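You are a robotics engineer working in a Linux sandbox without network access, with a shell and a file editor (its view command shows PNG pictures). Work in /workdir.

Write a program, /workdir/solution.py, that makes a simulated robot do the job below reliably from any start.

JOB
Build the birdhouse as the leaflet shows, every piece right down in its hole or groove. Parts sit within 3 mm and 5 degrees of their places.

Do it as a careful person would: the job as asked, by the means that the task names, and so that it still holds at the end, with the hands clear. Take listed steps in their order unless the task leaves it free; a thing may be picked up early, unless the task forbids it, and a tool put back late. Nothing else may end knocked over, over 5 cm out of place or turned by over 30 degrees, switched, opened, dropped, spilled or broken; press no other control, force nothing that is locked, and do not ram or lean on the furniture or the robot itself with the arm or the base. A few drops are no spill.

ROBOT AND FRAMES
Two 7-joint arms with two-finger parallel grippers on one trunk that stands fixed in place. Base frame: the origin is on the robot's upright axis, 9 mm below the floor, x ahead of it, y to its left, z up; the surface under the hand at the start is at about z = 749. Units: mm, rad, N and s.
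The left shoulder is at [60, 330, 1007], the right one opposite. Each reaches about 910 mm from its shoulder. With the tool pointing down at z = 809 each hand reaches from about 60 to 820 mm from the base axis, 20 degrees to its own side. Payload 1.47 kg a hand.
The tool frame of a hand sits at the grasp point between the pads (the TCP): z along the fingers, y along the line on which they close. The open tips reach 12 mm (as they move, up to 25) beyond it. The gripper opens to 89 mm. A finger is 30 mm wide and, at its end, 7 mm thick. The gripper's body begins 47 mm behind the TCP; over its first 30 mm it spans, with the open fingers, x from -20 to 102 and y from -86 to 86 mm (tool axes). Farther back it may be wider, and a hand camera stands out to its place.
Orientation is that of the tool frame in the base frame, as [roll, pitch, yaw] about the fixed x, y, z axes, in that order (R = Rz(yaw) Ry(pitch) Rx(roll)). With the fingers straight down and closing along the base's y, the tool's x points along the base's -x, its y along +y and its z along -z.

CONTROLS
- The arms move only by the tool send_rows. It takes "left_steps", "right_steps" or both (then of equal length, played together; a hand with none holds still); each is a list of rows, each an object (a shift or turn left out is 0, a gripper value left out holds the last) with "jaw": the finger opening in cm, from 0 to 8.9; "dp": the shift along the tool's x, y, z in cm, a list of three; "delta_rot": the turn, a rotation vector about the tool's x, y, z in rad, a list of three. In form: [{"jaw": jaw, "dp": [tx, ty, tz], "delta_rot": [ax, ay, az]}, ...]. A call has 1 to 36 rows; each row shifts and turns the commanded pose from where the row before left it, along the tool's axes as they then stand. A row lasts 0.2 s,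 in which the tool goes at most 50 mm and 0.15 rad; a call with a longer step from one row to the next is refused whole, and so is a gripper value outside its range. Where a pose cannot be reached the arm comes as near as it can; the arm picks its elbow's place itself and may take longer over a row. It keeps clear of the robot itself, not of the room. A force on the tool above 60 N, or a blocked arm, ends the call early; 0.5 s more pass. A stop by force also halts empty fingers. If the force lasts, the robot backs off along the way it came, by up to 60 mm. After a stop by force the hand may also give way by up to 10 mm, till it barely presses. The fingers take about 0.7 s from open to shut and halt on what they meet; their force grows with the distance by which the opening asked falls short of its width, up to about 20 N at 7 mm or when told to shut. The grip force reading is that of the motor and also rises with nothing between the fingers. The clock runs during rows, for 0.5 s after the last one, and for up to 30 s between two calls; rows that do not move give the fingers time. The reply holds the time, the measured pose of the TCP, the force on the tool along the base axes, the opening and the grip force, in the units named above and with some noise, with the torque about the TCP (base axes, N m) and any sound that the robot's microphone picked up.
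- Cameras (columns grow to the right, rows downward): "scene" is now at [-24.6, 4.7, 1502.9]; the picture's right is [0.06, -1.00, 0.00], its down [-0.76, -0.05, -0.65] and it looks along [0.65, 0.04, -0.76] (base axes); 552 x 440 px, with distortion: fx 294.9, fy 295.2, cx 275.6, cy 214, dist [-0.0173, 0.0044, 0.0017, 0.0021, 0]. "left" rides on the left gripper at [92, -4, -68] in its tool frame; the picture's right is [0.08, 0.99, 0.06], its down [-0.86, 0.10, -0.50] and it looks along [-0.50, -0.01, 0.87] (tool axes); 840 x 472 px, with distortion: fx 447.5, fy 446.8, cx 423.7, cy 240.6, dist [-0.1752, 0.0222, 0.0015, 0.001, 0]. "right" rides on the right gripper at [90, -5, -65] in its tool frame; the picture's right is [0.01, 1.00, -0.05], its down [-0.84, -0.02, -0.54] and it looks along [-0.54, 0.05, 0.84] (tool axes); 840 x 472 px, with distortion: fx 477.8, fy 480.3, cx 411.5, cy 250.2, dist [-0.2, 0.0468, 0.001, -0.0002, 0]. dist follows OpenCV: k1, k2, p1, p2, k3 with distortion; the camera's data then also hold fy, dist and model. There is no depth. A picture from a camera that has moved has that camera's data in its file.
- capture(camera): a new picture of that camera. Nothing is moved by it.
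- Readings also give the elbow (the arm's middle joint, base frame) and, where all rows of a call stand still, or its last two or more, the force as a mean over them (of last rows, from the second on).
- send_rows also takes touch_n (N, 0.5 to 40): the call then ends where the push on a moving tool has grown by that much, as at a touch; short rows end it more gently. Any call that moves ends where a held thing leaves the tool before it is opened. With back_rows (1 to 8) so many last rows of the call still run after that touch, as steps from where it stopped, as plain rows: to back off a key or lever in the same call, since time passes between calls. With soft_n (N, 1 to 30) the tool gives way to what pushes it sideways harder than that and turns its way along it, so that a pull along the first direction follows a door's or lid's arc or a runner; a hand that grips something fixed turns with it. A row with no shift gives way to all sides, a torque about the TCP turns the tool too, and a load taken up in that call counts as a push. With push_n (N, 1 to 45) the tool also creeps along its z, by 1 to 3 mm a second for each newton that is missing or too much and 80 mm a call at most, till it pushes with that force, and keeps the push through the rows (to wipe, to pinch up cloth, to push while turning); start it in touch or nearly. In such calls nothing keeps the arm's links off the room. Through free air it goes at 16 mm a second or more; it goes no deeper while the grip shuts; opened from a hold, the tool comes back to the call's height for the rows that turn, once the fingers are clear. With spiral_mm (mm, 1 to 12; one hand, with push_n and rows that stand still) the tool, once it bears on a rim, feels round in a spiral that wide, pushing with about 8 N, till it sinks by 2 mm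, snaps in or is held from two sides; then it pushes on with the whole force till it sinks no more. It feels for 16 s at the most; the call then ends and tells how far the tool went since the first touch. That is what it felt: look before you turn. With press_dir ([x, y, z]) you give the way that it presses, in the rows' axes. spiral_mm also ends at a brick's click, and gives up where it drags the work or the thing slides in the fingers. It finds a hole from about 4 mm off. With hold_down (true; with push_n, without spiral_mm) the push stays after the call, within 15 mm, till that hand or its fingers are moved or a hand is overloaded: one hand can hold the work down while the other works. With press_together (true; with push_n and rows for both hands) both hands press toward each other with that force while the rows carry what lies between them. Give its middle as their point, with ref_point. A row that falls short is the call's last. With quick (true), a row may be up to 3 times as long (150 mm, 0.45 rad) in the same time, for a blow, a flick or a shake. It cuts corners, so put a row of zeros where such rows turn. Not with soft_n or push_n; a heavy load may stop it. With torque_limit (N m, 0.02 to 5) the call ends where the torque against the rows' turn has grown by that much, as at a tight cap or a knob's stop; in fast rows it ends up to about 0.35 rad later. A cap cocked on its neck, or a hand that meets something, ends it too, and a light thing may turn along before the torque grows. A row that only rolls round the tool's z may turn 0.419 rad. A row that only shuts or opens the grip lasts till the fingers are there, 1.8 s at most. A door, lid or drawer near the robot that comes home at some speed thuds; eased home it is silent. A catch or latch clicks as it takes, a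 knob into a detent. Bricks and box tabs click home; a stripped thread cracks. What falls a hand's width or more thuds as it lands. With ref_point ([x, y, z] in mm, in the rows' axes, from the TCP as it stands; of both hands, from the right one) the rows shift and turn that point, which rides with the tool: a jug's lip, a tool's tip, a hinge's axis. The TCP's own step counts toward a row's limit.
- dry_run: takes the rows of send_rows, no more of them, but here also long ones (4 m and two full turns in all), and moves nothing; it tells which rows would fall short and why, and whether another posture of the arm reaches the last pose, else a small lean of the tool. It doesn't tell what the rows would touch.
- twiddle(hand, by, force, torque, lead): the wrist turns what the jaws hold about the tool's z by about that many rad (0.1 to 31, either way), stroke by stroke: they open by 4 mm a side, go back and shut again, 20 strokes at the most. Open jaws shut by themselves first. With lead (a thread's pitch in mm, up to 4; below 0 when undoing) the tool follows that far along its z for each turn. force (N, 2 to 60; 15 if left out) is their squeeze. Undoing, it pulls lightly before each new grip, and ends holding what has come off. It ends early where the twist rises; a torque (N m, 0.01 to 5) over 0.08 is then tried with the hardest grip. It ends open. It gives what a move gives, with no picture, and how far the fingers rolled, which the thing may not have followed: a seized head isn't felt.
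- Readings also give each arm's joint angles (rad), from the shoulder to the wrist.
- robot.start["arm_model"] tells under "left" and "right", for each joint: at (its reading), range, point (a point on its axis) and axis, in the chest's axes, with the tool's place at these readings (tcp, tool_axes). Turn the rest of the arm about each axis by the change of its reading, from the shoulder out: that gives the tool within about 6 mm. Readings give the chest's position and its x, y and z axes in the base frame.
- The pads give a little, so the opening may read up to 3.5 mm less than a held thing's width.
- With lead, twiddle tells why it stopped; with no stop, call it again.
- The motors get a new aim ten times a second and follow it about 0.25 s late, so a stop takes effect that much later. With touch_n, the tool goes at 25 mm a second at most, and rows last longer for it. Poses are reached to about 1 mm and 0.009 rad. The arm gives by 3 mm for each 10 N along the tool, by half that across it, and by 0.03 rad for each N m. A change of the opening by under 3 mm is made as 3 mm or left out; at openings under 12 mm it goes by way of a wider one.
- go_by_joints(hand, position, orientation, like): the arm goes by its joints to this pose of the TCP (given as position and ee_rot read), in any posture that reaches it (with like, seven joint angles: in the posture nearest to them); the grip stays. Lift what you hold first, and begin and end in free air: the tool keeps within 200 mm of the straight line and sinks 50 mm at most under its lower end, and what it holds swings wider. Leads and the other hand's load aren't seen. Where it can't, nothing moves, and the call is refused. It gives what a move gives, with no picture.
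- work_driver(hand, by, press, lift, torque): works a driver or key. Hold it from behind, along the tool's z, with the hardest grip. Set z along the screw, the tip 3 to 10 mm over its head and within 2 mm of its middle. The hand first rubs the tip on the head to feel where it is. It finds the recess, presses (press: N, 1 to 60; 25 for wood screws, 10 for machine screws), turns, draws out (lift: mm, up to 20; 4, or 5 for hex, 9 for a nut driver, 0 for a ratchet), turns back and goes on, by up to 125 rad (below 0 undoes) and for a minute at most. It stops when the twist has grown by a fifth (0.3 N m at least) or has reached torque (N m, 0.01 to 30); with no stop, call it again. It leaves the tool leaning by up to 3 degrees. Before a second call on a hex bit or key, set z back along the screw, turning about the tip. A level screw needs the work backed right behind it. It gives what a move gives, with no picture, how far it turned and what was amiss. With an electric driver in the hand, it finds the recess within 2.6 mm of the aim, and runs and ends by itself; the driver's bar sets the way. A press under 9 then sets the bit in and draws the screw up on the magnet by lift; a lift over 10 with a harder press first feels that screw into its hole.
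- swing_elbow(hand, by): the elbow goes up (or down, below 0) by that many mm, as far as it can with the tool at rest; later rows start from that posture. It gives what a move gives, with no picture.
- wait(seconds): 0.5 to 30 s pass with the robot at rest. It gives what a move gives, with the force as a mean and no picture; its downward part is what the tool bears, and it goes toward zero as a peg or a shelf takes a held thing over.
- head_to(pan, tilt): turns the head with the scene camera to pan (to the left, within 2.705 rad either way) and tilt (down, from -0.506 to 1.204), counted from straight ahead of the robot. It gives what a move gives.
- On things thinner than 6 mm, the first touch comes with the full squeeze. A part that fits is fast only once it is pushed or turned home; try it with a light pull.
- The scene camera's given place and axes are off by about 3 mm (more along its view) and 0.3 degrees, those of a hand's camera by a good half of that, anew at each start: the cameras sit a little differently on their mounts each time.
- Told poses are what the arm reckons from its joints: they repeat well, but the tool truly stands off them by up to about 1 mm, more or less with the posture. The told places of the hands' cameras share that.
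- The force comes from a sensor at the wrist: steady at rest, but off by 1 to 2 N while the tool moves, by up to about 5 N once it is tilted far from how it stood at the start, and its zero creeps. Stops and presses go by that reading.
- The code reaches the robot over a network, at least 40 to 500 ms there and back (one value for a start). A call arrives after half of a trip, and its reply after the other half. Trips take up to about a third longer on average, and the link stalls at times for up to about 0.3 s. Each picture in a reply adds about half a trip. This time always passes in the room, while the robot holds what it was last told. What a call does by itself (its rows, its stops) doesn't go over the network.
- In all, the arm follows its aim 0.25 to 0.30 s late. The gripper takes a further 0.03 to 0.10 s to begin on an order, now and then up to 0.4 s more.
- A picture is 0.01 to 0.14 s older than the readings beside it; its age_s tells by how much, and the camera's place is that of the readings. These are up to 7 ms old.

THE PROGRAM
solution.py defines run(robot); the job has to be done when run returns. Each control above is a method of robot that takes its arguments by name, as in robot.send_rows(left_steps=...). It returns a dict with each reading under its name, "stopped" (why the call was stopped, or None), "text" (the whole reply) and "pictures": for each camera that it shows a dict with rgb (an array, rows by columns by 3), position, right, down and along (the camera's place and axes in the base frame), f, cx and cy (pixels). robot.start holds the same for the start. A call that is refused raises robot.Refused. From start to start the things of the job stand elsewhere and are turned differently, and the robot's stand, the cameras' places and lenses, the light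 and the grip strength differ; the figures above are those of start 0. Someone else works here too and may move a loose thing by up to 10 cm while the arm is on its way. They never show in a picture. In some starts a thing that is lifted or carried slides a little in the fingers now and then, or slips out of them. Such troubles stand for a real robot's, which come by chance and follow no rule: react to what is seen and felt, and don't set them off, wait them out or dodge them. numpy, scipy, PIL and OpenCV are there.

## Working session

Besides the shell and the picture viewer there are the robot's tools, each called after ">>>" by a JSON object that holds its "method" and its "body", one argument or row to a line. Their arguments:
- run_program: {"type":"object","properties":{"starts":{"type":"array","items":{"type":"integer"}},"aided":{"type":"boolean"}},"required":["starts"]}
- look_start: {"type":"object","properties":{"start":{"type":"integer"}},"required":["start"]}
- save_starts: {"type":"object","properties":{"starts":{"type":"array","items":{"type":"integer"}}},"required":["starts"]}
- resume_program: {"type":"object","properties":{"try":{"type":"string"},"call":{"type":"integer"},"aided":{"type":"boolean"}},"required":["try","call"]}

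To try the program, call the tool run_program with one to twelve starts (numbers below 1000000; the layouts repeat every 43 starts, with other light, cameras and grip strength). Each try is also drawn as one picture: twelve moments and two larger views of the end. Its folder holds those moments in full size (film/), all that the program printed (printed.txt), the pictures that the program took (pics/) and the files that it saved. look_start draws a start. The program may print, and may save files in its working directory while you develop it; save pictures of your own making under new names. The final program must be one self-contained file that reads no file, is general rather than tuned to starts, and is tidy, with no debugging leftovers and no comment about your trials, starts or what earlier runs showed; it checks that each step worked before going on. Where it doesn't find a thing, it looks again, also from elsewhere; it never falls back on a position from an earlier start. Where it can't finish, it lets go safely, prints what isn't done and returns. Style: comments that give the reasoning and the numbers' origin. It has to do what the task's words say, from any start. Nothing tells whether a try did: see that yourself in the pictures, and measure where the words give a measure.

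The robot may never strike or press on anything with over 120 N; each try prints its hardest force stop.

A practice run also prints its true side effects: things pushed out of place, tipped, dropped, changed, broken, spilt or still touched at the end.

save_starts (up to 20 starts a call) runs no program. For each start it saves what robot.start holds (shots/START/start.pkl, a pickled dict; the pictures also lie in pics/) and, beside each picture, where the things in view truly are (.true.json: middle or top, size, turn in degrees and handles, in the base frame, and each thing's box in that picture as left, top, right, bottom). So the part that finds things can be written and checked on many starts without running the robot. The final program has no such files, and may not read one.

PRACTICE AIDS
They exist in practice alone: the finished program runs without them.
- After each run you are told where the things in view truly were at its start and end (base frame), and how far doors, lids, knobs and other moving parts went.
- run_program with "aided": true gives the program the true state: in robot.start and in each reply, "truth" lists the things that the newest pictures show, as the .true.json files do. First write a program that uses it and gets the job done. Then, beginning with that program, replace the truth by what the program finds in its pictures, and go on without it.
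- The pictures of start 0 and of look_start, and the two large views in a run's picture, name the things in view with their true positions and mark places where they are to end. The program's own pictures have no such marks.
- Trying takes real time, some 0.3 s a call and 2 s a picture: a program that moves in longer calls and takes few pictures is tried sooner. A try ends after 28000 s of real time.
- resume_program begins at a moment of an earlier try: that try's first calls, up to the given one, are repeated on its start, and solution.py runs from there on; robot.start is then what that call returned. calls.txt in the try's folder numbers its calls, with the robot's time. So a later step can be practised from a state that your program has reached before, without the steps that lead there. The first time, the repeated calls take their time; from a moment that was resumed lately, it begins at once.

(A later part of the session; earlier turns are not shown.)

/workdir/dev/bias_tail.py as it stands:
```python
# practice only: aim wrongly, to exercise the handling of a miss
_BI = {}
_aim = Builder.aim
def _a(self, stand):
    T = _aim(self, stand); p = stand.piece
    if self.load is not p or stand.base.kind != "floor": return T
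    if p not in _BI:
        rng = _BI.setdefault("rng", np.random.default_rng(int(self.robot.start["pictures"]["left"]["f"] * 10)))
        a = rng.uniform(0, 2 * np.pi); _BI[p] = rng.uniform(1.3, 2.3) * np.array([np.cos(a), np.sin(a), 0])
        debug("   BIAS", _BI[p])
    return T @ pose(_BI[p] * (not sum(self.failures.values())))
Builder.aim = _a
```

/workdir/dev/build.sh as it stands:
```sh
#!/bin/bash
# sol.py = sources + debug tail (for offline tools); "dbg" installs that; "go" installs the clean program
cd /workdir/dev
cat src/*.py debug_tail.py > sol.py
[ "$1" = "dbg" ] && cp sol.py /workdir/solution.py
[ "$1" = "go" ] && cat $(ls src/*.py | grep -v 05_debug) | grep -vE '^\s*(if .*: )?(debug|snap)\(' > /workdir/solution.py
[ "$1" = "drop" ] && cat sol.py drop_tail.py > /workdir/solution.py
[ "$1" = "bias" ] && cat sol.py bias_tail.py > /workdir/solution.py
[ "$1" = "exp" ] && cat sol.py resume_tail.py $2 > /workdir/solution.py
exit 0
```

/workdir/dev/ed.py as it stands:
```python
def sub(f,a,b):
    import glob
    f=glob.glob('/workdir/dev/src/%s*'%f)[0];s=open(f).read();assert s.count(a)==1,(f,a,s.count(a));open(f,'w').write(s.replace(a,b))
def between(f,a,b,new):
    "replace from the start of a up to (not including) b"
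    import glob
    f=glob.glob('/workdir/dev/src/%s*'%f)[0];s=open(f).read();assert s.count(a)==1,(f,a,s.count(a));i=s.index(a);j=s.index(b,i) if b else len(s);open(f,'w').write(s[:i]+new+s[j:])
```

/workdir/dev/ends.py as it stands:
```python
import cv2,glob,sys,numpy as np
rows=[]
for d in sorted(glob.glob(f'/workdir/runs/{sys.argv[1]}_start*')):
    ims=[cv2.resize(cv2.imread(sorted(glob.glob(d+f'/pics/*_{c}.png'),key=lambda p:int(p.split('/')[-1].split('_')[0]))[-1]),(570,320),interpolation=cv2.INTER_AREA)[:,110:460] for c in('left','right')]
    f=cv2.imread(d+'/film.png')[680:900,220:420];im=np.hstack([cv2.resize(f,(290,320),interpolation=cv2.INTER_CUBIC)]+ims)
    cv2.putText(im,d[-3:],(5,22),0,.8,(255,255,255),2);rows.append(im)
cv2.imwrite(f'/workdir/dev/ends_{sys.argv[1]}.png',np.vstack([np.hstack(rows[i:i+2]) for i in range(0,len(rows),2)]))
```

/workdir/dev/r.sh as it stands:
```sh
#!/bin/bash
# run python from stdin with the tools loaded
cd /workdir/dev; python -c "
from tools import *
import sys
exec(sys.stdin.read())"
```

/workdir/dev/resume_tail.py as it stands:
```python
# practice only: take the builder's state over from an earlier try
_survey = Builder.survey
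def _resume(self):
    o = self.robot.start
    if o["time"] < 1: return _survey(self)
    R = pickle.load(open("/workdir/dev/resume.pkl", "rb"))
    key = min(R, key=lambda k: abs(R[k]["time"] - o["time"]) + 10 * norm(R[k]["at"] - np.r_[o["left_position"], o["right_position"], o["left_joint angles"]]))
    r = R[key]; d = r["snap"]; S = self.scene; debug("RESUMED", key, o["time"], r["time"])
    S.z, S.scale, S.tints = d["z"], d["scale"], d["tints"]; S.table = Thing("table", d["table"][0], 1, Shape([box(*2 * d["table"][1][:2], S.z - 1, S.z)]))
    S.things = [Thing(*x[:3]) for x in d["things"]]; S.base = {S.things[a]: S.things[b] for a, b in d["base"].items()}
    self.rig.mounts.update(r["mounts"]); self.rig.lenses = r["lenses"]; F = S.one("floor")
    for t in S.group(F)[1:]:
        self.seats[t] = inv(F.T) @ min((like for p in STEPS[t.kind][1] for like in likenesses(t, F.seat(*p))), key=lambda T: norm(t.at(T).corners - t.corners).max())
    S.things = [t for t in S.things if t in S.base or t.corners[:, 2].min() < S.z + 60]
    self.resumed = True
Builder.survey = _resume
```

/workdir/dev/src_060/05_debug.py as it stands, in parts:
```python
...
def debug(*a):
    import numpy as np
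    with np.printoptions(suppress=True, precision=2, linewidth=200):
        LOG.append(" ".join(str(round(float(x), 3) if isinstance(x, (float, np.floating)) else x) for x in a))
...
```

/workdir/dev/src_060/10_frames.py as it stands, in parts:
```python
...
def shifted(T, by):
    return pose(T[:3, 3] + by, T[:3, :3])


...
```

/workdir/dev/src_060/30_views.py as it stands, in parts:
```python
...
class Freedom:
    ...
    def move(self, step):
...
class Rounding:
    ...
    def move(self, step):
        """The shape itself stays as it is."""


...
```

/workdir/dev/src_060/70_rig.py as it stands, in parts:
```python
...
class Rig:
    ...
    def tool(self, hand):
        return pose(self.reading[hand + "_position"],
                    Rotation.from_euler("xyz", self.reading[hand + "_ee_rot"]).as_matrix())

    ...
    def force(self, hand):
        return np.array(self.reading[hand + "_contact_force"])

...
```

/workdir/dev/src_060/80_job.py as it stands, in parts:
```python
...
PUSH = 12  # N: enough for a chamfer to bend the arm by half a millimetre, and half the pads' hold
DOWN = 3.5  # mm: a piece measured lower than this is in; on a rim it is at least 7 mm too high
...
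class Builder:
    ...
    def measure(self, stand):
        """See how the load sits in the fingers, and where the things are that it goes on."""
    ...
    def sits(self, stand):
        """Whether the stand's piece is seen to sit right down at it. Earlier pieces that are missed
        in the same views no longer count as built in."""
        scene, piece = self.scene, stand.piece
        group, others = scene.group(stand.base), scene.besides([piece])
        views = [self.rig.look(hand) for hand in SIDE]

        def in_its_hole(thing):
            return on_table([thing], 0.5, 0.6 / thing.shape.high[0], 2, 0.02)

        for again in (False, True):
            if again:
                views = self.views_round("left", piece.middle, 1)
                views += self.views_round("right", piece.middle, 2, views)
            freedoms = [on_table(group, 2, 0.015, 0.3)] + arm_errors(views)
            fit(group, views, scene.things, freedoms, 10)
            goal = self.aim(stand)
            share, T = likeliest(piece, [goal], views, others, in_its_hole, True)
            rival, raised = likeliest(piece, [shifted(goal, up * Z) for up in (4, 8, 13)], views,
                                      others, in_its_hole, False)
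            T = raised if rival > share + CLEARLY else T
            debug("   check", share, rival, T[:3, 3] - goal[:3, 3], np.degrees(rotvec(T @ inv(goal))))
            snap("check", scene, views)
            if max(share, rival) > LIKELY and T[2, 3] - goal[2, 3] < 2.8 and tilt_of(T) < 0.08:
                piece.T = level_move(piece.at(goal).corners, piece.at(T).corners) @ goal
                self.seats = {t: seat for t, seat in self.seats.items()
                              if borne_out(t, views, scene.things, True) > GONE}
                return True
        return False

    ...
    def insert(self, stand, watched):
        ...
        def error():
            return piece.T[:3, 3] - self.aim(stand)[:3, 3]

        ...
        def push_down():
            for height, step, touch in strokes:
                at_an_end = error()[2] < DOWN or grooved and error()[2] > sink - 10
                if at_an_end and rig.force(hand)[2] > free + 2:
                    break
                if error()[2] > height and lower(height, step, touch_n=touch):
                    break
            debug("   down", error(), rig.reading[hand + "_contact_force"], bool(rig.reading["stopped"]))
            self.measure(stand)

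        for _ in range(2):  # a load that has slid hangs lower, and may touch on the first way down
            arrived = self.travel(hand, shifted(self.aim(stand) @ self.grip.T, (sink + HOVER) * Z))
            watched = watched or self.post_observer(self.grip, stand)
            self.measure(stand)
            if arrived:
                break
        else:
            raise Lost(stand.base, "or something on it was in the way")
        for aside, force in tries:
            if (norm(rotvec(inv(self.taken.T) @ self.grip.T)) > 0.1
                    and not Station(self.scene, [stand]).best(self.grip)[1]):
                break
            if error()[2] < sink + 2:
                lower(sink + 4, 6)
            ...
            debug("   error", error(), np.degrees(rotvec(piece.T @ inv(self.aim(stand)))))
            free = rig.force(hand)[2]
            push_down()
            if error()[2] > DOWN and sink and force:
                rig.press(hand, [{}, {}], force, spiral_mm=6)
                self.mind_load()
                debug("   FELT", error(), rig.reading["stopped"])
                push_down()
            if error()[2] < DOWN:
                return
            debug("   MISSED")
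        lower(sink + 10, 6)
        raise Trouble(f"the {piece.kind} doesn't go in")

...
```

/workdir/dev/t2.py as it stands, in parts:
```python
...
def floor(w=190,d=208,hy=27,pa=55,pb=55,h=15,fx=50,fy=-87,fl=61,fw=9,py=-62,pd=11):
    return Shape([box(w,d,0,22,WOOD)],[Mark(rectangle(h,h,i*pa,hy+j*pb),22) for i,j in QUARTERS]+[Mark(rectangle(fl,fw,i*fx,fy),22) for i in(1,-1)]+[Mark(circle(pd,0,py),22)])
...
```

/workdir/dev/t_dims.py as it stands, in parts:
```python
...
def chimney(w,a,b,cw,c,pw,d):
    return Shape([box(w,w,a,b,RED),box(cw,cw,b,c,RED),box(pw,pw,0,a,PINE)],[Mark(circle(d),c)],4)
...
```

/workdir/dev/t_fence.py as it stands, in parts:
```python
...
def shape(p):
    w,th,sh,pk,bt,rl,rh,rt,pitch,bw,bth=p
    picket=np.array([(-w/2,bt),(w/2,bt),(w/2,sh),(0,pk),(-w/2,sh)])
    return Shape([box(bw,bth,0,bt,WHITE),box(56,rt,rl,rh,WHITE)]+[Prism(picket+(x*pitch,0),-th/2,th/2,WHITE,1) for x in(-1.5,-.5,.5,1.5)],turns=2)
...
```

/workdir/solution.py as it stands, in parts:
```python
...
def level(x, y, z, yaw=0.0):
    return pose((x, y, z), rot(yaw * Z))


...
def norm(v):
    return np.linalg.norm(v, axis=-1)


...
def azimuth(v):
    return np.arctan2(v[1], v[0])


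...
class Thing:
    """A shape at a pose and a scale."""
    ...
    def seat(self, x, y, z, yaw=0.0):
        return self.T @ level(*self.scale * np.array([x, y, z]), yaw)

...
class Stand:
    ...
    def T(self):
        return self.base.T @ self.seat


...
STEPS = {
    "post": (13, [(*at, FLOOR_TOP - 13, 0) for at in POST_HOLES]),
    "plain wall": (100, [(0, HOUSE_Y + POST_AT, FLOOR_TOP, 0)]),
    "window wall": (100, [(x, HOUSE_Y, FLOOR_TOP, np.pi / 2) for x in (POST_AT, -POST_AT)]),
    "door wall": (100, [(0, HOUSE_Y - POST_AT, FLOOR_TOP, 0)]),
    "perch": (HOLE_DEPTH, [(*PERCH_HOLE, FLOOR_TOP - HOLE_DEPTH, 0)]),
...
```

View /workdir/dev/ends_060.png

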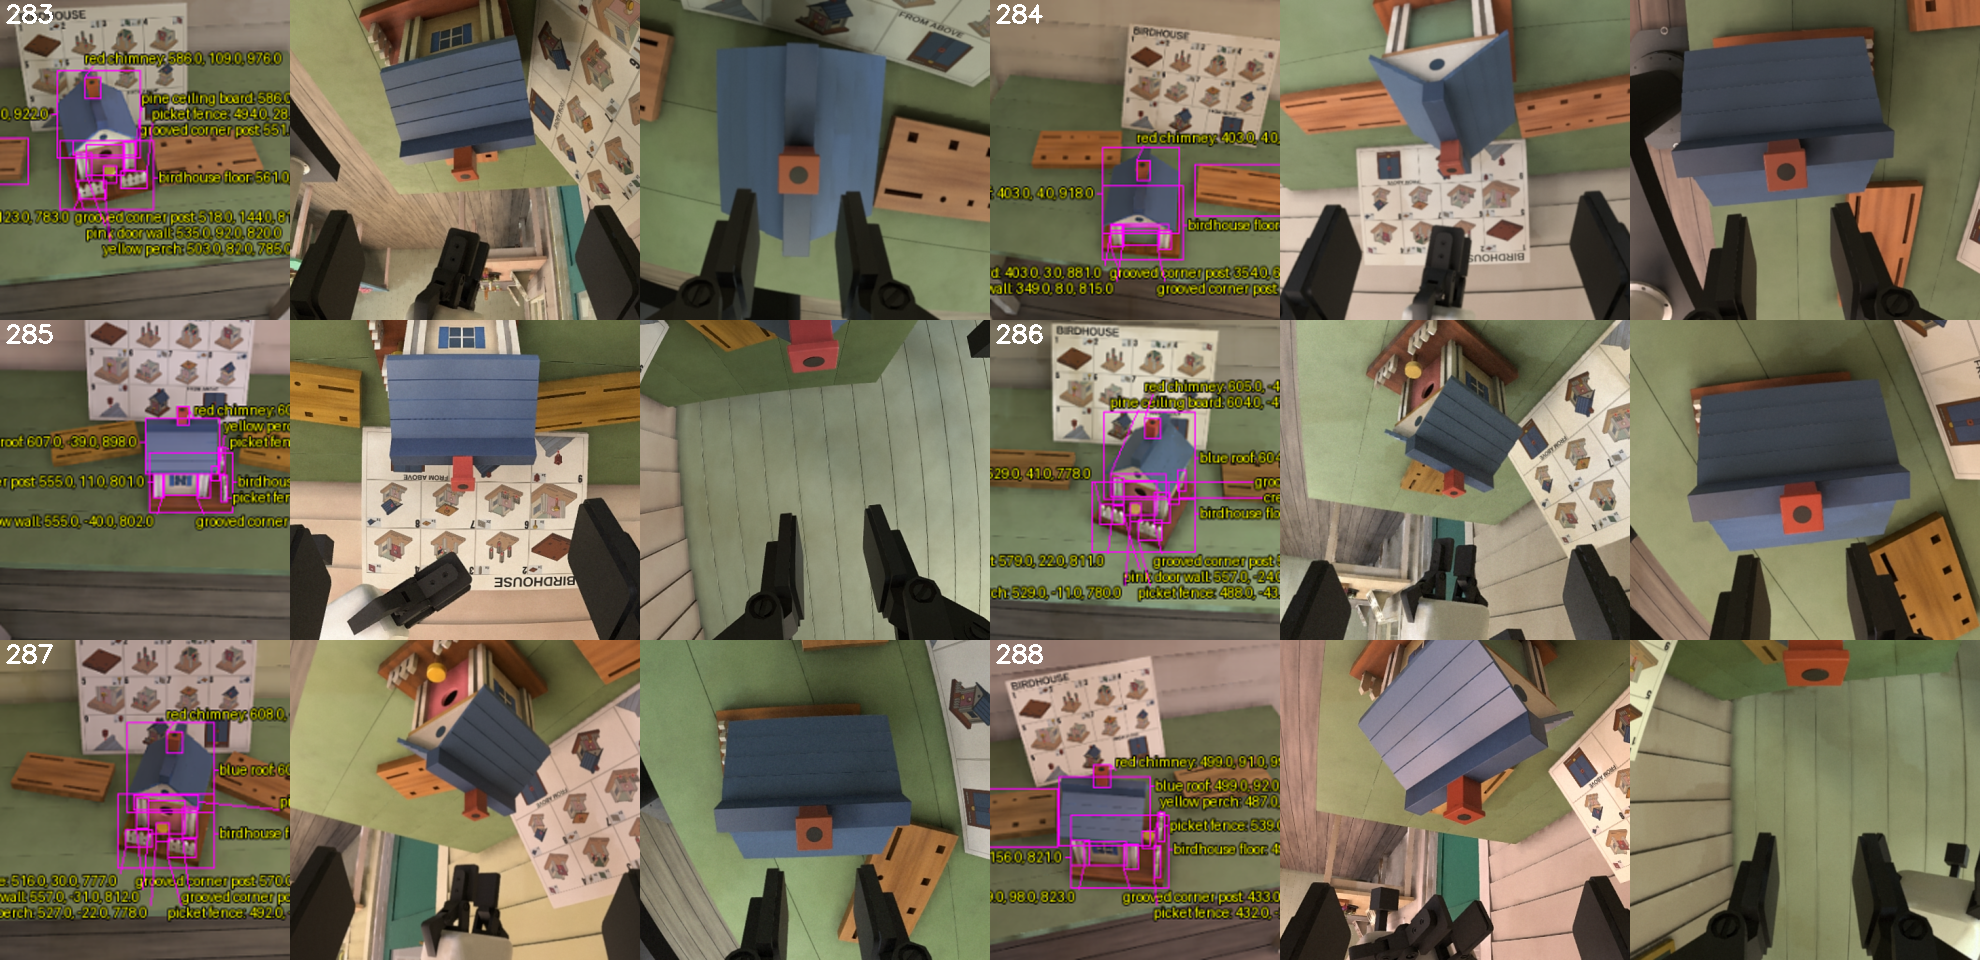

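>>> {"method": "run_program", "body": {
  "starts": [289,290,291,292,293,294],
  "aided": false
}}

```text
start 289: the program ran to its end; ended at 912 s after 522 calls; force stops 0; side effects: none; picture: runs/061_start289/film.png
truly, at the start (base frame, mm): birdhouse floor middle [483.0, 228.0, 748.0], turned 80.0 degrees; grooved corner post middle [577.0, -35.0, 809.0], turned 111.0 degrees; grooved corner post middle [601.0, -97.0, 809.0], turned -68.0 degrees; grooved corner post middle [624.0, -159.0, 809.0], turned 111.0 degrees; grooved corner post middle [648.0, -222.0, 809.0], turned 111.0 degrees; pink door wall middle [494.0, 572.0, 796.0], turned -91.0 degrees; cream window wall middle [582.0, 441.0, 796.0], turned -91.0 degrees; green plain wall middle [491.0, 443.0, 796.0], turned -91.0 degrees; cream window wall middle [585.0, 570.0, 796.0], turned -91.0 degrees; picket fence middle [500.0, -73.0, 773.0], turned 111.0 degrees; picket fence middle [564.0, -244.0, 773.0], turned 111.0 degrees; yellow perch middle [492.0, 64.0, 765.0], turned -10.0 degrees; pine ceiling board middle [354.0, -12.0, 753.0], turned -165.0 degrees; blue roof middle [334.0, 466.0, 781.0], turned -103.0 degrees; red chimney middle [497.0, -215.0, 759.0], turned 129.0 degrees; post block middle [570.0, -144.0, 749.0], turned -69.0 degrees
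truly, at the end (base frame, mm): birdhouse floor middle [483.0, 228.0, 748.0], turned 80.0 degrees; grooved corner post middle [413.0, 296.0, 807.0], turned 167.0 degrees; grooved corner post middle [394.0, 187.0, 807.0], turned -10.0 degrees; grooved corner post middle [522.0, 277.0, 807.0], turned 171.0 degrees; grooved corner post middle [503.0, 167.0, 807.0], turned 170.0 degrees; cream window wall middle [449.0, 176.0, 808.0], turned 170.0 degrees; green plain wall middle [403.0, 241.0, 808.0], turned 80.0 degrees; picket fence middle [579.0, 261.0, 771.0], turned 80.0 degrees; picket fence middle [561.0, 163.0, 771.0], turned -100.0 degrees; pine ceiling board middle [459.0, 231.0, 876.0], turned -100.0 degrees; blue roof middle [460.0, 232.0, 913.0], turned -100.0 degrees; red chimney middle [460.0, 232.0, 968.0], turned 170.0 degrees; wall block middle [538.0, 507.0, 749.0], turned -91.0 degrees
The birdhouse is built.

start 290: the program ran to its end; ended at 922 s after 568 calls; force stops 0; side effects: none; picture: runs/061_start290/film.png
truly, at the start (base frame, mm): birdhouse floor middle [579.0, -49.0, 744.0], turned 84.0 degrees; grooved corner post middle [667.0, -207.0, 804.0], turned -89.0 degrees; grooved corner post middle [668.0, -273.0, 804.0], turned 91.0 degrees; grooved corner post middle [669.0, -339.0, 804.0], turned 91.0 degrees; grooved corner post middle [670.0, -405.0, 804.0], turned 91.0 degrees; pink door wall middle [703.0, 180.0, 792.0], turned 91.0 degrees; cream window wall middle [793.0, 182.0, 792.0], turned 91.0 degrees; green plain wall middle [701.0, 309.0, 792.0], turned -89.0 degrees; cream window wall middle [791.0, 310.0, 792.0], turned -89.0 degrees; picket fence middle [581.0, -217.0, 769.0], turned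 91.0 degrees; picket fence middle [584.0, -398.0, 769.0], turned 91.0 degrees; yellow perch middle [367.0, -415.0, 761.0], turned -55.0 degrees; pine ceiling board middle [444.0, -316.0, 749.0], turned -93.0 degrees; blue roof middle [551.0, 159.0, 777.0], turned 178.0 degrees; red chimney middle [441.0, -165.0, 755.0], turned -168.0 degrees; post block middle [623.0, -307.0, 745.0], turned -89.0 degrees
truly, at the end (base frame, mm): birdhouse floor middle [579.0, -49.0, 744.0], turned 84.0 degrees; grooved corner post middle [504.0, 15.0, 802.0], turned 174.0 degrees; grooved corner post middle [614.0, 3.0, 802.0], turned -6.0 degrees; grooved corner post middle [492.0, -95.0, 802.0], turned 174.0 degrees; green plain wall middle [499.0, -40.0, 804.0], turned -96.0 degrees; cream window wall middle [560.0, 9.0, 804.0], turned -6.0 degrees; picket fence middle [672.0, -8.0, 767.0], turned 84.0 degrees; pine ceiling board middle [553.0, -45.0, 872.0], turned -96.0 degrees; blue roof middle [553.0, -46.0, 908.0], turned 84.0 degrees; red chimney middle [553.0, -46.0, 963.0], turned -96.0 degrees
the post slipped out of the fingers; trying again
The birdhouse is built.

start 291: the program ran to its end; ended at 915 s after 572 calls; force stops 0; side effects: none; picture: runs/061_start291/film.png
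truly, at the start (base frame, mm): birdhouse floor middle [489.0, 61.0, 753.0], turned 117.0 degrees; grooved corner post middle [697.0, -131.0, 818.0], turned 83.0 degrees; grooved corner post middle [689.0, -201.0, 818.0], turned -7.0 degrees; grooved corner post middle [680.0, -270.0, 818.0], turned 83.0 degrees; grooved corner post middle [671.0, -340.0, 818.0], turned -98.0 degrees; pink door wall middle [602.0, 423.0, 805.0], turned -104.0 degrees; cream window wall middle [570.0, 291.0, 805.0], turned -104.0 degrees; green plain wall middle [662.0, 268.0, 805.0], turned -104.0 degrees; cream window wall middle [695.0, 400.0, 805.0], turned -104.0 degrees; picket fence middle [607.0, -129.0, 781.0], turned 83.0 degrees; picket fence middle [583.0, -319.0, 781.0], turned 83.0 degrees; yellow perch middle [715.0, 38.0, 772.0], turned 40.0 degrees; pine ceiling board middle [440.0, -266.0, 759.0], turned 4.0 degrees; blue roof middle [435.0, 305.0, 789.0], turned -4.0 degrees; red chimney middle [652.0, -32.0, 754.0], turned 174.0 degrees; wall block middle [632.0, 346.0, 755.0], turned -104.0 degrees
truly, at the end (base frame, mm): birdhouse floor middle [490.0, 61.0, 753.0], turned 117.0 degrees; grooved corner post middle [491.0, 128.0, 816.0], turned -63.0 degrees; grooved corner post middle [387.0, 75.0, 816.0], turned 26.0 degrees; grooved corner post middle [440.0, -30.0, 816.0], turned -63.0 degrees; cream window wall middle [492.0, -4.0, 817.0], turned -153.0 degrees; green plain wall middle [414.0, 22.0, 817.0], turned 117.0 degrees; cream window wall middle [440.0, 101.0, 817.0], turned -153.0 degrees; picket fence middle [549.0, 151.0, 778.0], turned 117.0 degrees; picket fence middle [596.0, 56.0, 778.0], turned 117.0 degrees; yellow perch middle [549.0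, 91.0, 780.0], turned -147.0 degrees; pine ceiling board middle [466.0, 49.0, 889.0], turned 27.0 degrees; blue roof middle [465.0, 50.0, 928.0], turned -63.0 degrees; red chimney middle [465.0, 50.0, 986.0], turned 117.0 degrees
The birdhouse is built.

start 292: the program ran to its end; ended at 848 s after 532 calls; force stops 0; side effects: none; picture: runs/061_start292/film.png
truly, at the start (base frame, mm): birdhouse floor middle [586.0, -41.0, 752.0], turned 90.0 degrees; grooved corner post middle [620.0, 366.0, 809.0], turned 117.0 degrees; grooved corner post middle [648.0, 311.0, 809.0], turned 117.0 degrees; grooved corner post middle [677.0, 255.0, 809.0], turned 30.0 degrees; grooved corner post middle [705.0, 200.0, 809.0], turned 117.0 degrees; pink door wall middle [701.0, -354.0, 797.0], turned 89.0 degrees; cream window wall middle [786.0, -355.0, 797.0], turned -91.0 degrees; green plain wall middle [703.0, -233.0, 797.0], turned -91.0 degrees; cream window wall middle [788.0, -234.0, 797.0], turned 89.0 degrees; picket fence middle [552.0, 321.0, 776.0], turned 117.0 degrees; picket fence middle [630.0, 171.0, 776.0], turned 117.0 degrees; yellow perch middle [608.0, -175.0, 768.0], turned -116.0 degrees; pine ceiling board middle [551.0, -312.0, 757.0], turned -172.0 degrees; blue roof middle [458.0, 176.0, 783.0], turned -91.0 degrees; red chimney middle [492.0, -176.0, 763.0], turned 25.0 degrees; wall block middle [744.0, -294.0, 753.0], turned -91.0 degrees
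truly, at the end (base frame, mm): birdhouse floor middle [586.0, -41.0, 752.0], turned 90.0 degrees; grooved corner post middle [613.0, 12.0, 807.0], turned 90.0 degrees; grooved corner post middle [510.0, -93.0, 807.0], turned -180.0 degrees; grooved corner post middle [509.0, 10.0, 807.0], turned 91.0 degrees; green plain wall middle [510.0, -42.0, 808.0], turned -89.0 degrees; picket fence middle [668.0, 6.0, 774.0], turned 90.0 degrees; pine ceiling board middle [562.0, -40.0, 872.0], turned -180.0 degrees; blue roof middle [562.0, -41.0, 906.0], turned -90.0 degrees; red chimney middle [562.0, -41.0, 958.0], turned 180.0 degrees
The birdhouse is built.

start 293: the program ran to its end; ended at 859 s after 513 calls; force stops 0; side effects: none; picture: runs/061_start293/film.png
truly, at the start (base frame, mm): birdhouse floor middle [555.0, -6.0, 750.0], turned -119.0 degrees; grooved corner post middle [651.0, -220.0, 816.0], turned 79.0 degrees; grooved corner post middle [637.0, -290.0, 816.0], turned 79.0 degrees; grooved corner post middle [624.0, -360.0, 816.0], turned 79.0 degrees; grooved corner post middle [610.0, -430.0, 816.0], turned 77.0 degrees; pink door wall middle [658.0, 354.0, 802.0], turned 83.0 degrees; cream window wall middle [755.0, 341.0, 802.0], turned 83.0 degrees; green plain wall middle [640.0, 216.0, 802.0], turned 83.0 degrees; cream window wall middle [737.0, 204.0, 802.0], turned 83.0 degrees; picket fence middle [558.0, -212.0, 778.0], turned 79.0 degrees; picket fence middle [522.0, -404.0, 778.0], turned 79.0 degrees; yellow perch middle [662.0, -512.0, 769.0], turned -9.0 degrees; pine ceiling board middle [420.0, -261.0, 756.0], turned -106.0 degrees; blue roof middle [513.0, 251.0, 786.0], turned 177.0 degrees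; red chimney middle [698.0, -265.0, 763.0], turned -101.0 degrees; post block middle [583.0, -316.0, 751.0], turned -101.0 degrees
truly, at the end (base frame, mm): birdhouse floor middle [556.0, -6.0, 750.0], turned -119.0 degrees; grooved corner post middle [604.0, -100.0, 814.0], turned 61.0 degrees; grooved corner post middle [662.0, 4.0, 814.0], turned 61.0 degrees; grooved corner post middle [500.0, -43.0, 814.0], turned 60.0 degrees; grooved corner post middle [558.0, 61.0, 814.0], turned 152.0 degrees; pink door wall middle [530.0, 9.0, 815.0], turned -119.0 degrees; cream window wall middle [553.0, -72.0, 815.0], turned 151.0 degrees; picket fence middle [500.0, 87.0, 776.0], turned -119.0 degrees; picket fence middle [448.0, -7.0, 776.0], turned -119.0 degrees; yellow perch middle [497.0, 27.0, 777.0], turned -139.0 degrees; pine ceiling board middle [582.0, -20.0, 888.0], turned -29.0 degrees; blue roof middle [582.0, -19.0, 928.0], turned -119.0 degrees; red chimney middle [583.0, -19.0, 987.0], turned -29.0 degrees; post block middle [582.0, -316.0, 751.0], turned -101.0 degrees
The birdhouse is built.

start 294: the program ran to its end; ended at 960 s after 527 calls; force stops 0; side effects: none; picture: runs/061_start294/film.png
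truly, at the start (base frame, mm): birdhouse floor middle [533.0, 46.0, 758.0], turned -91.0 degrees; grooved corner post middle [590.0, -119.0, 817.0], turned 87.0 degrees; grooved corner post middle [587.0, -183.0, 817.0], turned 87.0 degrees; grooved corner post middle [583.0, -246.0, 817.0], turned 87.0 degrees; grooved corner post middle [579.0, -310.0, 817.0], turned 87.0 degrees; pink door wall middle [599.0, 382.0, 805.0], turned -98.0 degrees; cream window wall middle [581.0, 259.0, 805.0], turned -98.0 degrees; green plain wall middle [685.0, 369.0, 805.0], turned 82.0 degrees; cream window wall middle [667.0, 247.0, 805.0], turned 82.0 degrees; picket fence middle [508.0, -123.0, 783.0], turned 87.0 degrees; picket fence middle [497.0, -296.0, 783.0], turned 87.0 degrees; yellow perch middle [338.0, -28.0, 775.0], turned -100.0 degrees; pine ceiling board middle [361.0, -322.0, 764.0], turned -3.0 degrees; blue roof middle [411.0, 375.0, 790.0], turned -43.0 degrees; red chimney middle [275.0, -40.0, 769.0], turned 93.0 degrees; post block middle [541.0, -212.0, 759.0], turned -93.0 degrees
truly, at the end (base frame, mm): birdhouse floor middle [533.0, 46.0, 758.0], turned -91.0 degrees; grooved corner post middle [505.0, -7.0, 815.0], turned -1.0 degrees; grooved corner post middle [507.0, 100.0, 815.0], turned 89.0 degrees; pink door wall middle [506.0, 46.0, 816.0], turned 89.0 degrees; picket fence middle [450.0, 96.0, 781.0], turned -91.0 degrees; picket fence middle [449.0, 0.0, 781.0], turned -91.0 degrees; yellow perch middle [474.0, 47.0, 782.0], turned -90.0 degrees; pine ceiling board middle [559.0, 46.0, 881.0], turned -1.0 degrees; blue roof middle [559.0, 46.0, 917.0], turned -91.0 degrees; red chimney middle [559.0, 45.0, 969.0], turned 89.0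 degrees; post block middle [541.0, -211.0, 759.0], turned -94.0 degrees
The birdhouse is built.
```

```bash
cd /workdir/dev && md5sum ../solution.py ../runs/060_start283/solution.py ../runs/061_start294/solution.py && python ends.py 061 && ./r.sh <<'E'
# start: (outer posts and both fences in the rack -> scale), floor at the end, pieces in view at the end
D={283:("615 -48 645 -241 534 -69 561 -245","561 101 760 -73","p 622 176 818 -163,p 551 40 818 17,p 518 144 818 -163,d 535 92 820 -72,w 571 160 820 17,f 494 28 783 -73,f 465 123 783 107,y 503 82 785 49,c 586 109 886 -163,r 587 109 922 -73,h 586 109 976 107"),
284:("621 102 622 299 706 111 706 290","428 0 755 85","p 354 62 813 175,p 343 -47 813 -95,p 452 -57 813 -96,w 398 -51 815 174,g 349 8 815 84,c 403 3 881 -95,r 403 4 918 -95,h 403 4 972 175"),
285:("767 -251 720 -428 688 -239 646 -400","605 -64 746 0","p 554 -91 801 89,p 555 11 801 1,w 555 -40 802 -91,f 559 -145 768 0,f 652 -145 768 0,y 605 -121 770 31,r 607 -39 898 0,h 607 -39 949 -90"),
286:("703 -264 689 -449 623 -266 610 -434","581 -37 756 -116","p 627 -116 811 64,p 535 -71 811 65,p 579 22 811 154,p 672 -24 811 -116,d 557 -24 813 64,w 581 -93 813 -26,w 626 -2 813 154,f 529 41 778 -116,f 488 -43 778 -116,y 529 -11 780 -141,c 604 -47 876 -26,r 604 -46 910 -116,h 605 -46 961 -26"),
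287:("774 -230 676 -390 701 -195 612 -340","584 -38 755 -105","p 570 19 810 164,p 544 -81 810 -15,p 671 -8 810 -15,d 557 -31 812 75,w 594 -95 812 -15,w 621 5 812 165,f 516 30 777 -105,f 492 -62 777 -104,y 527 -22 778 5,c 608 -44 875 -105,r 608 -44 910 75,h 608 -44 962 -15"),
288:("566 279 534 489 655 302 626 493","495 63 759 -6","p 563 144 821 -6,p 433 38 821 173,p 446 156 821 -6,d 492 32 823 174,w 439 98 823 84,g 505 150 823 -6,f 432 -24 784 -6,f 539 -35 784 174,y 487 -3 786 87,c 499 91 896 -96,r 499 92 935 174,h 499 91 993 174"),
289:("577 -35 648 -222 500 -73 564 -244","483 228 748 80","p 413 296 807 167,p 394 187 807 -10,p 522 277 807 171,p 503 167 807 170,w 449 176 808 170,g 403 241 808 80,f 579 261 771 80,f 561 163 771 -100,c 459 231 876 -100,r 460 232 913 -100,h 460 232 968 170"),
290:("667 -207 670 -405 581 -217 584 -398","579 -49 744 84","p 504 15 802 174,p 614 3 802 -6,p 492 -95 802 174,g 499 -40 804 -96,w 560 9 804 -6,f 672 -8 767 84,c 553 -45 872 -96,r 553 -46 908 84,h 553 -46 963 -96"),
291:("697 -131 671 -340 607 -129 583 -319","490 61 753 117","p 491 128 816 -63,p 387 75 816 26,p 440 -30 816 -63,w 492 -4 817 -153,g 414 22 817 117,w 440 101 817 -153,f 549 151 778 117,f 596 56 778 117,y 549 91 780 -147,c 466 49 889 27,r 465 50 928 -63,h 465 50 986 117"),
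292:("620 366 705 200 552 321 630 171","586 -41 752 90","p 613 12 807 90,p 510 -93 807 -180,p 509 10 807 91,g 510 -42 808 -89,f 668 6 774 90,c 562 -40 872 -180,r 562 -41 906 -90,h 562 -41 958 180"),
293:("651 -220 610 -430 558 -212 522 -404","556 -6 750 -119","p 604 -100 814 61,p 662 4 814 61,p 500 -43 814 60,p 558 61 814 152,d 530 9 815 -119,w 553 -72 815 151,f 500 87 776 -119,f 448 -7 776 -119,y 497 27 777 -139,c 582 -20 888 -29,r 582 -19 928 -119,h 583 -19 987 -29"),
294:("590 -119 579 -310 508 -123 497 -296","533 46 758 -91","p 505 -7 815 -1,p 507 100 815 89,d 506 46 816 89,f 450 96 781 -91,f 449 0 781 -91,y 474 47 782 -90,c 559 46 881 -1,r 559 46 917 -91,h 559 45 969 89")}
K=dict(p='post',d='door wall',w='window wall',g='plain wall',f='fence',y='perch',c='ceiling',r='roof',h='chimney')
for s,(a,f,ps) in D.items():
    a=np.array(a.split(),float).reshape(4,2);sc=(norm(a[0]-a[1])+norm(a[2]-a[3]))/378;f=np.array(f.split(),float)
    F=Thing('floor',level(f[0],f[1],f[2]-11*sc,np.radians(f[3])),sc);E=[]
    for p in ps.split(','):
        k=K[p[0]];v=np.array(p.split()[1:],float);t=min((Thing(k,F.seat(*q),sc) for q in STEPS[k][1]),key=lambda t:norm(t.middle-v[:3]));m=360/t.shape.turns
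        E.append((norm(t.middle-v[:3]),0 if k=='perch' else abs((v[3]-np.degrees(azimuth(t.T[:3,0]))+m/2)%m-m/2),k,v[:3]-t.middle))
    w=max(E,key=lambda e:e[0]);print(s,len(E),'in view; worst %.1f mm'%w[0],w[2],w[3],'worst turn %.0f deg'%max(e[1] for e in E))
E
```

```text
dceccde5c3fdc0035d7e1a2dd2c510ef  ../solution.py
dceccde5c3fdc0035d7e1a2dd2c510ef  ../runs/060_start283/solution.py
dceccde5c3fdc0035d7e1a2dd2c510ef  ../runs/061_start294/solution.py
283 11 in view; worst 1.7 mm post [ 1.51 -0.67  0.51] worst turn 1 deg
284 8 in view; worst 1.9 mm chimney [ 0.76  1.75 -0.35] worst turn 1 deg
285 8 in view; worst 2.4 mm chimney [2.   0.96 0.96] worst turn 1 deg
286 13 in view; worst 2.7 mm chimney [2.11 1.67 0.35] worst turn 1 deg
287 12 in view; worst 1.2 mm fence [-0.71  0.98  0.04] worst turn 1 deg
288 12 in view; worst 1.7 mm roof [1.08 1.25 0.02] worst turn 1 deg
289 11 in view; worst 3.2 mm chimney [ 2.92 -0.57 -1.16] worst turn 3 deg
290 9 in view; worst 1.3 mm window wall [ 1.16  0.42 -0.47] worst turn 0 deg
291 12 in view; worst 1.7 mm chimney [-0.36  1.56  0.56] worst turn 1 deg
292 8 in view; worst 1.3 mm post [-0.28  1.26  0.25] worst turn 1 deg
293 12 in view; worst 2.5 mm chimney [2.38 0.65 0.4 ] worst turn 1 deg
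294 9 in view; worst 1.4 mm post [1.05 0.46 0.85] worst turn 0 deg
```

View /workdir/dev/ends_061.png

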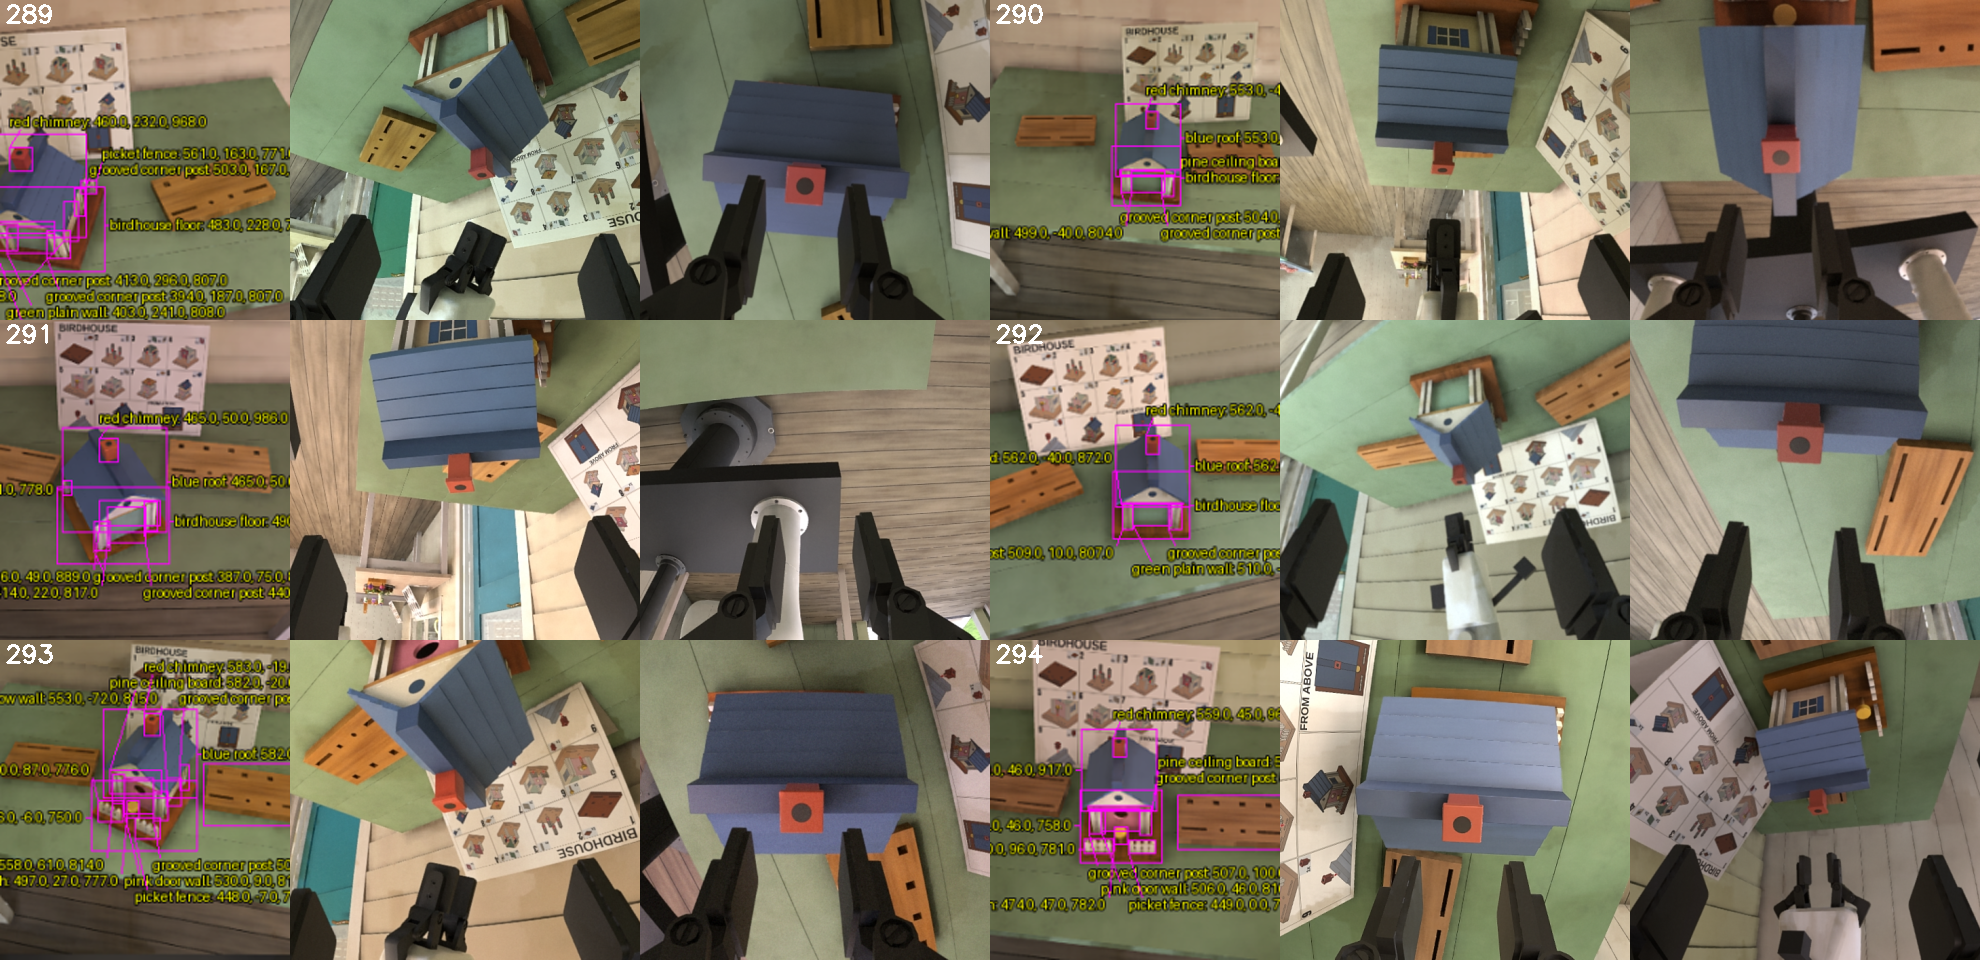

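```bash
cd /workdir/dev && grep -n -A14 "^def in_steps" src/*.py | cut -d- -f3- | cut -c1-110; grep -n -A22 "    def move" src/70_rig.py | cut -d- -f2- | cut -c1-110; cat > stack.py <<'E'
import glob,re,sys,numpy as np,collections
np.set_printoptions(suppress=True,precision=2)
def vec(l,k=0): return np.array(re.findall(r'\[([^\]]*)\]',l)[k].replace(',',' ').split(),float)
A=collections.defaultdict(list)
for run in sys.argv[1:]:
  for f in glob.glob(f'/workdir/runs/{run}_start*/log.txt'):
    for l in open(f):
        if re.match(r'^[a-z ]+ \(',l) and l[0]!=' ': kind=l.split(' (')[0]
        elif l.startswith(' plan'): hand=l.split("'")[1]
        elif l.startswith('   error'): e=vec(l)[:2]
        elif l.startswith('   down'): d=vec(l)[:2]
        elif l.startswith('   measure'): m=vec(l,2)[:2]
        elif l.startswith('   check'): A[kind,hand].append(np.r_[e,d,m,vec(l)[:2]])
for k,v in sorted(A.items()):
    if k[0] in('post','ceiling','roof','chimney'): print(k,len(v),'before|down|measured|check',np.mean(v,0),'sd',np.std(v,0)[-2:])
E
python stack.py 049 050 051 054
```

```text
src/70_rig.py:106:def in_steps(tool, now, wanted):
    """The pose of the tool that brings its load from now nearest to wanted.

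    The arm moves in whole steps of 1 mm and half a degree about the base axes. A step of tilt
    shifts the load's foot by less than 1 mm, so the best mix of the two is taken."""
    step, tcp = np.radians(0.5), tool[:3, 3]
    turn = rotvec(wanted @ inv(now))
    choices = []
    for up in itertools.product((0, 1), repeat=3):
        made = (np.floor(turn / step) + up) * step
        shift = wanted[:3, 3] - tcp - rot(made) @ (now[:3, 3] - tcp)
        miss = np.r_[(shift - shift.round())[:2], (made - turn) * (45, 45, 60)]
        choices.append((norm(miss), pose(tcp + shift.round(), rot(made) @ tool[:3, :3])))
    return min(choices, key=lambda choice: choice[0])[1]

55:    def move(self, hand, poses, step, **options):
        return self.send(hand, rows_through(self.tool(hand), poses, step), **options)

    def jaws(self, hand, opening):
        if abs(opening - self.opening(hand)) > 1:
            self.send(hand, [{"jaw": min(opening, 89) / 10}])

    def force(self, hand):
        return np.array(self.reading[hand + "_contact_force"])

    def press(self, hand, rows, force, **options):
        """Play the rows while the tool presses straight down with the force."""
        down = self.tool(hand)[:3, :3].T @ -Z
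        return self.send(hand, rows, push_n=force, press_dir=down.tolist(), **options)

    def reaches(self, hand, poses):
        """Whether the arm could go through these poses."""
        rows = rows_through(self.tool(hand), poses[::-(len(poses) // 34 + 1)][::-1], 2000, 4)
        try:
            text = self.robot.dry_run(**{hand + "_steps": rows})["text"]
        except self.robot.Refused:  # too long to be tried: the planner's own model has to do
            return True
        if "fall short" in text: debug("dry", text[:400])
('ceiling', 'left') 3 before|down|measured|check [-0.12 -0.08  0.28 -0.46  0.25 -0.46  0.1  -0.43] sd [0.08 0.45]
('ceiling', 'right') 15 before|down|measured|check [-0.05 -0.11  0.23 -0.02  0.26  0.06  0.2   0.02] sd [0.52 0.31]
('chimney', 'left') 1 before|down|measured|check [-0.06 -0.38  0.14 -0.48  0.41 -0.34  0.12 -0.13] sd [0. 0.]
('chimney', 'right') 17 before|down|measured|check [-0.03  0.07  0.31  0.2   0.24  0.1   0.13  0.13] sd [0.29 0.14]
('post', 'left') 32 before|down|measured|check [-0.02  0.03  0.22 -0.12  0.3  -0.15  0.18 -0.1 ] sd [0.23 0.19]
('post', 'right') 40 before|down|measured|check [-0.03 -0.04  0.19  0.19  0.26  0.28  0.16  0.17] sd [0.24 0.19]
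('roof', 'left') 13 before|down|measured|check [-0.1   0.02  0.37 -0.27  0.26 -0.29  0.33 -0.36] sd [0.56 0.53]
('roof', 'right') 5 before|down|measured|check [ 0.   -0.1   0.3   0.01  0.29  0.05  0.33  0.06] sd [0.65 0.56]
```

```bash
cd /workdir/dev && python - <<'E'
from ed import *
sub('80','''            self.measure(stand)

        for _ in range(2):  # a load''','''            self.measure(stand)

        def centre():
            # The plays of the posts, the ceiling and the roof may add up to 3 mm at the chimney. So
            # the load is raised, less than it is in, and shifted to its place over the floor.
            back = np.clip((stand.T - piece.T)[:2, 3], -2, 2).round()
            debug("   CENTRE", piece.kind, (piece.T - stand.T)[:2, 3])
            if back.any():
                self.move(hand, [shifted(rig.tool(hand), by) for by in (3 * Z, (*back, 3))], 1.5,
                          touch_n=PUSH)
                debug("   CENTRE up", (piece.T - stand.T)[:3, 3], rig.force(hand))
                push_down()
                debug("   CENTRE down", (piece.T - stand.T)[:3, 3])

        for _ in range(2):  # a load''')
sub('80','''            if error()[2] < DOWN:
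                return
''','''            if error()[2] < DOWN and piece.kind in ("ceiling", "roof"):
                centre()
            if error()[2] < DOWN:
                return
''')
sub('80','''                self.seats = {t: seat for t, seat in self.seats.items()
''','''                if piece.kind in ("ceiling", "roof", "chimney"): debug("   CENTRE final", piece.kind, (piece.T - stand.T)[:2, 3])
                self.seats = {t: seat for t, seat in self.seats.items()
''')
E
./build.sh dbg
```

```text
(no output)
```

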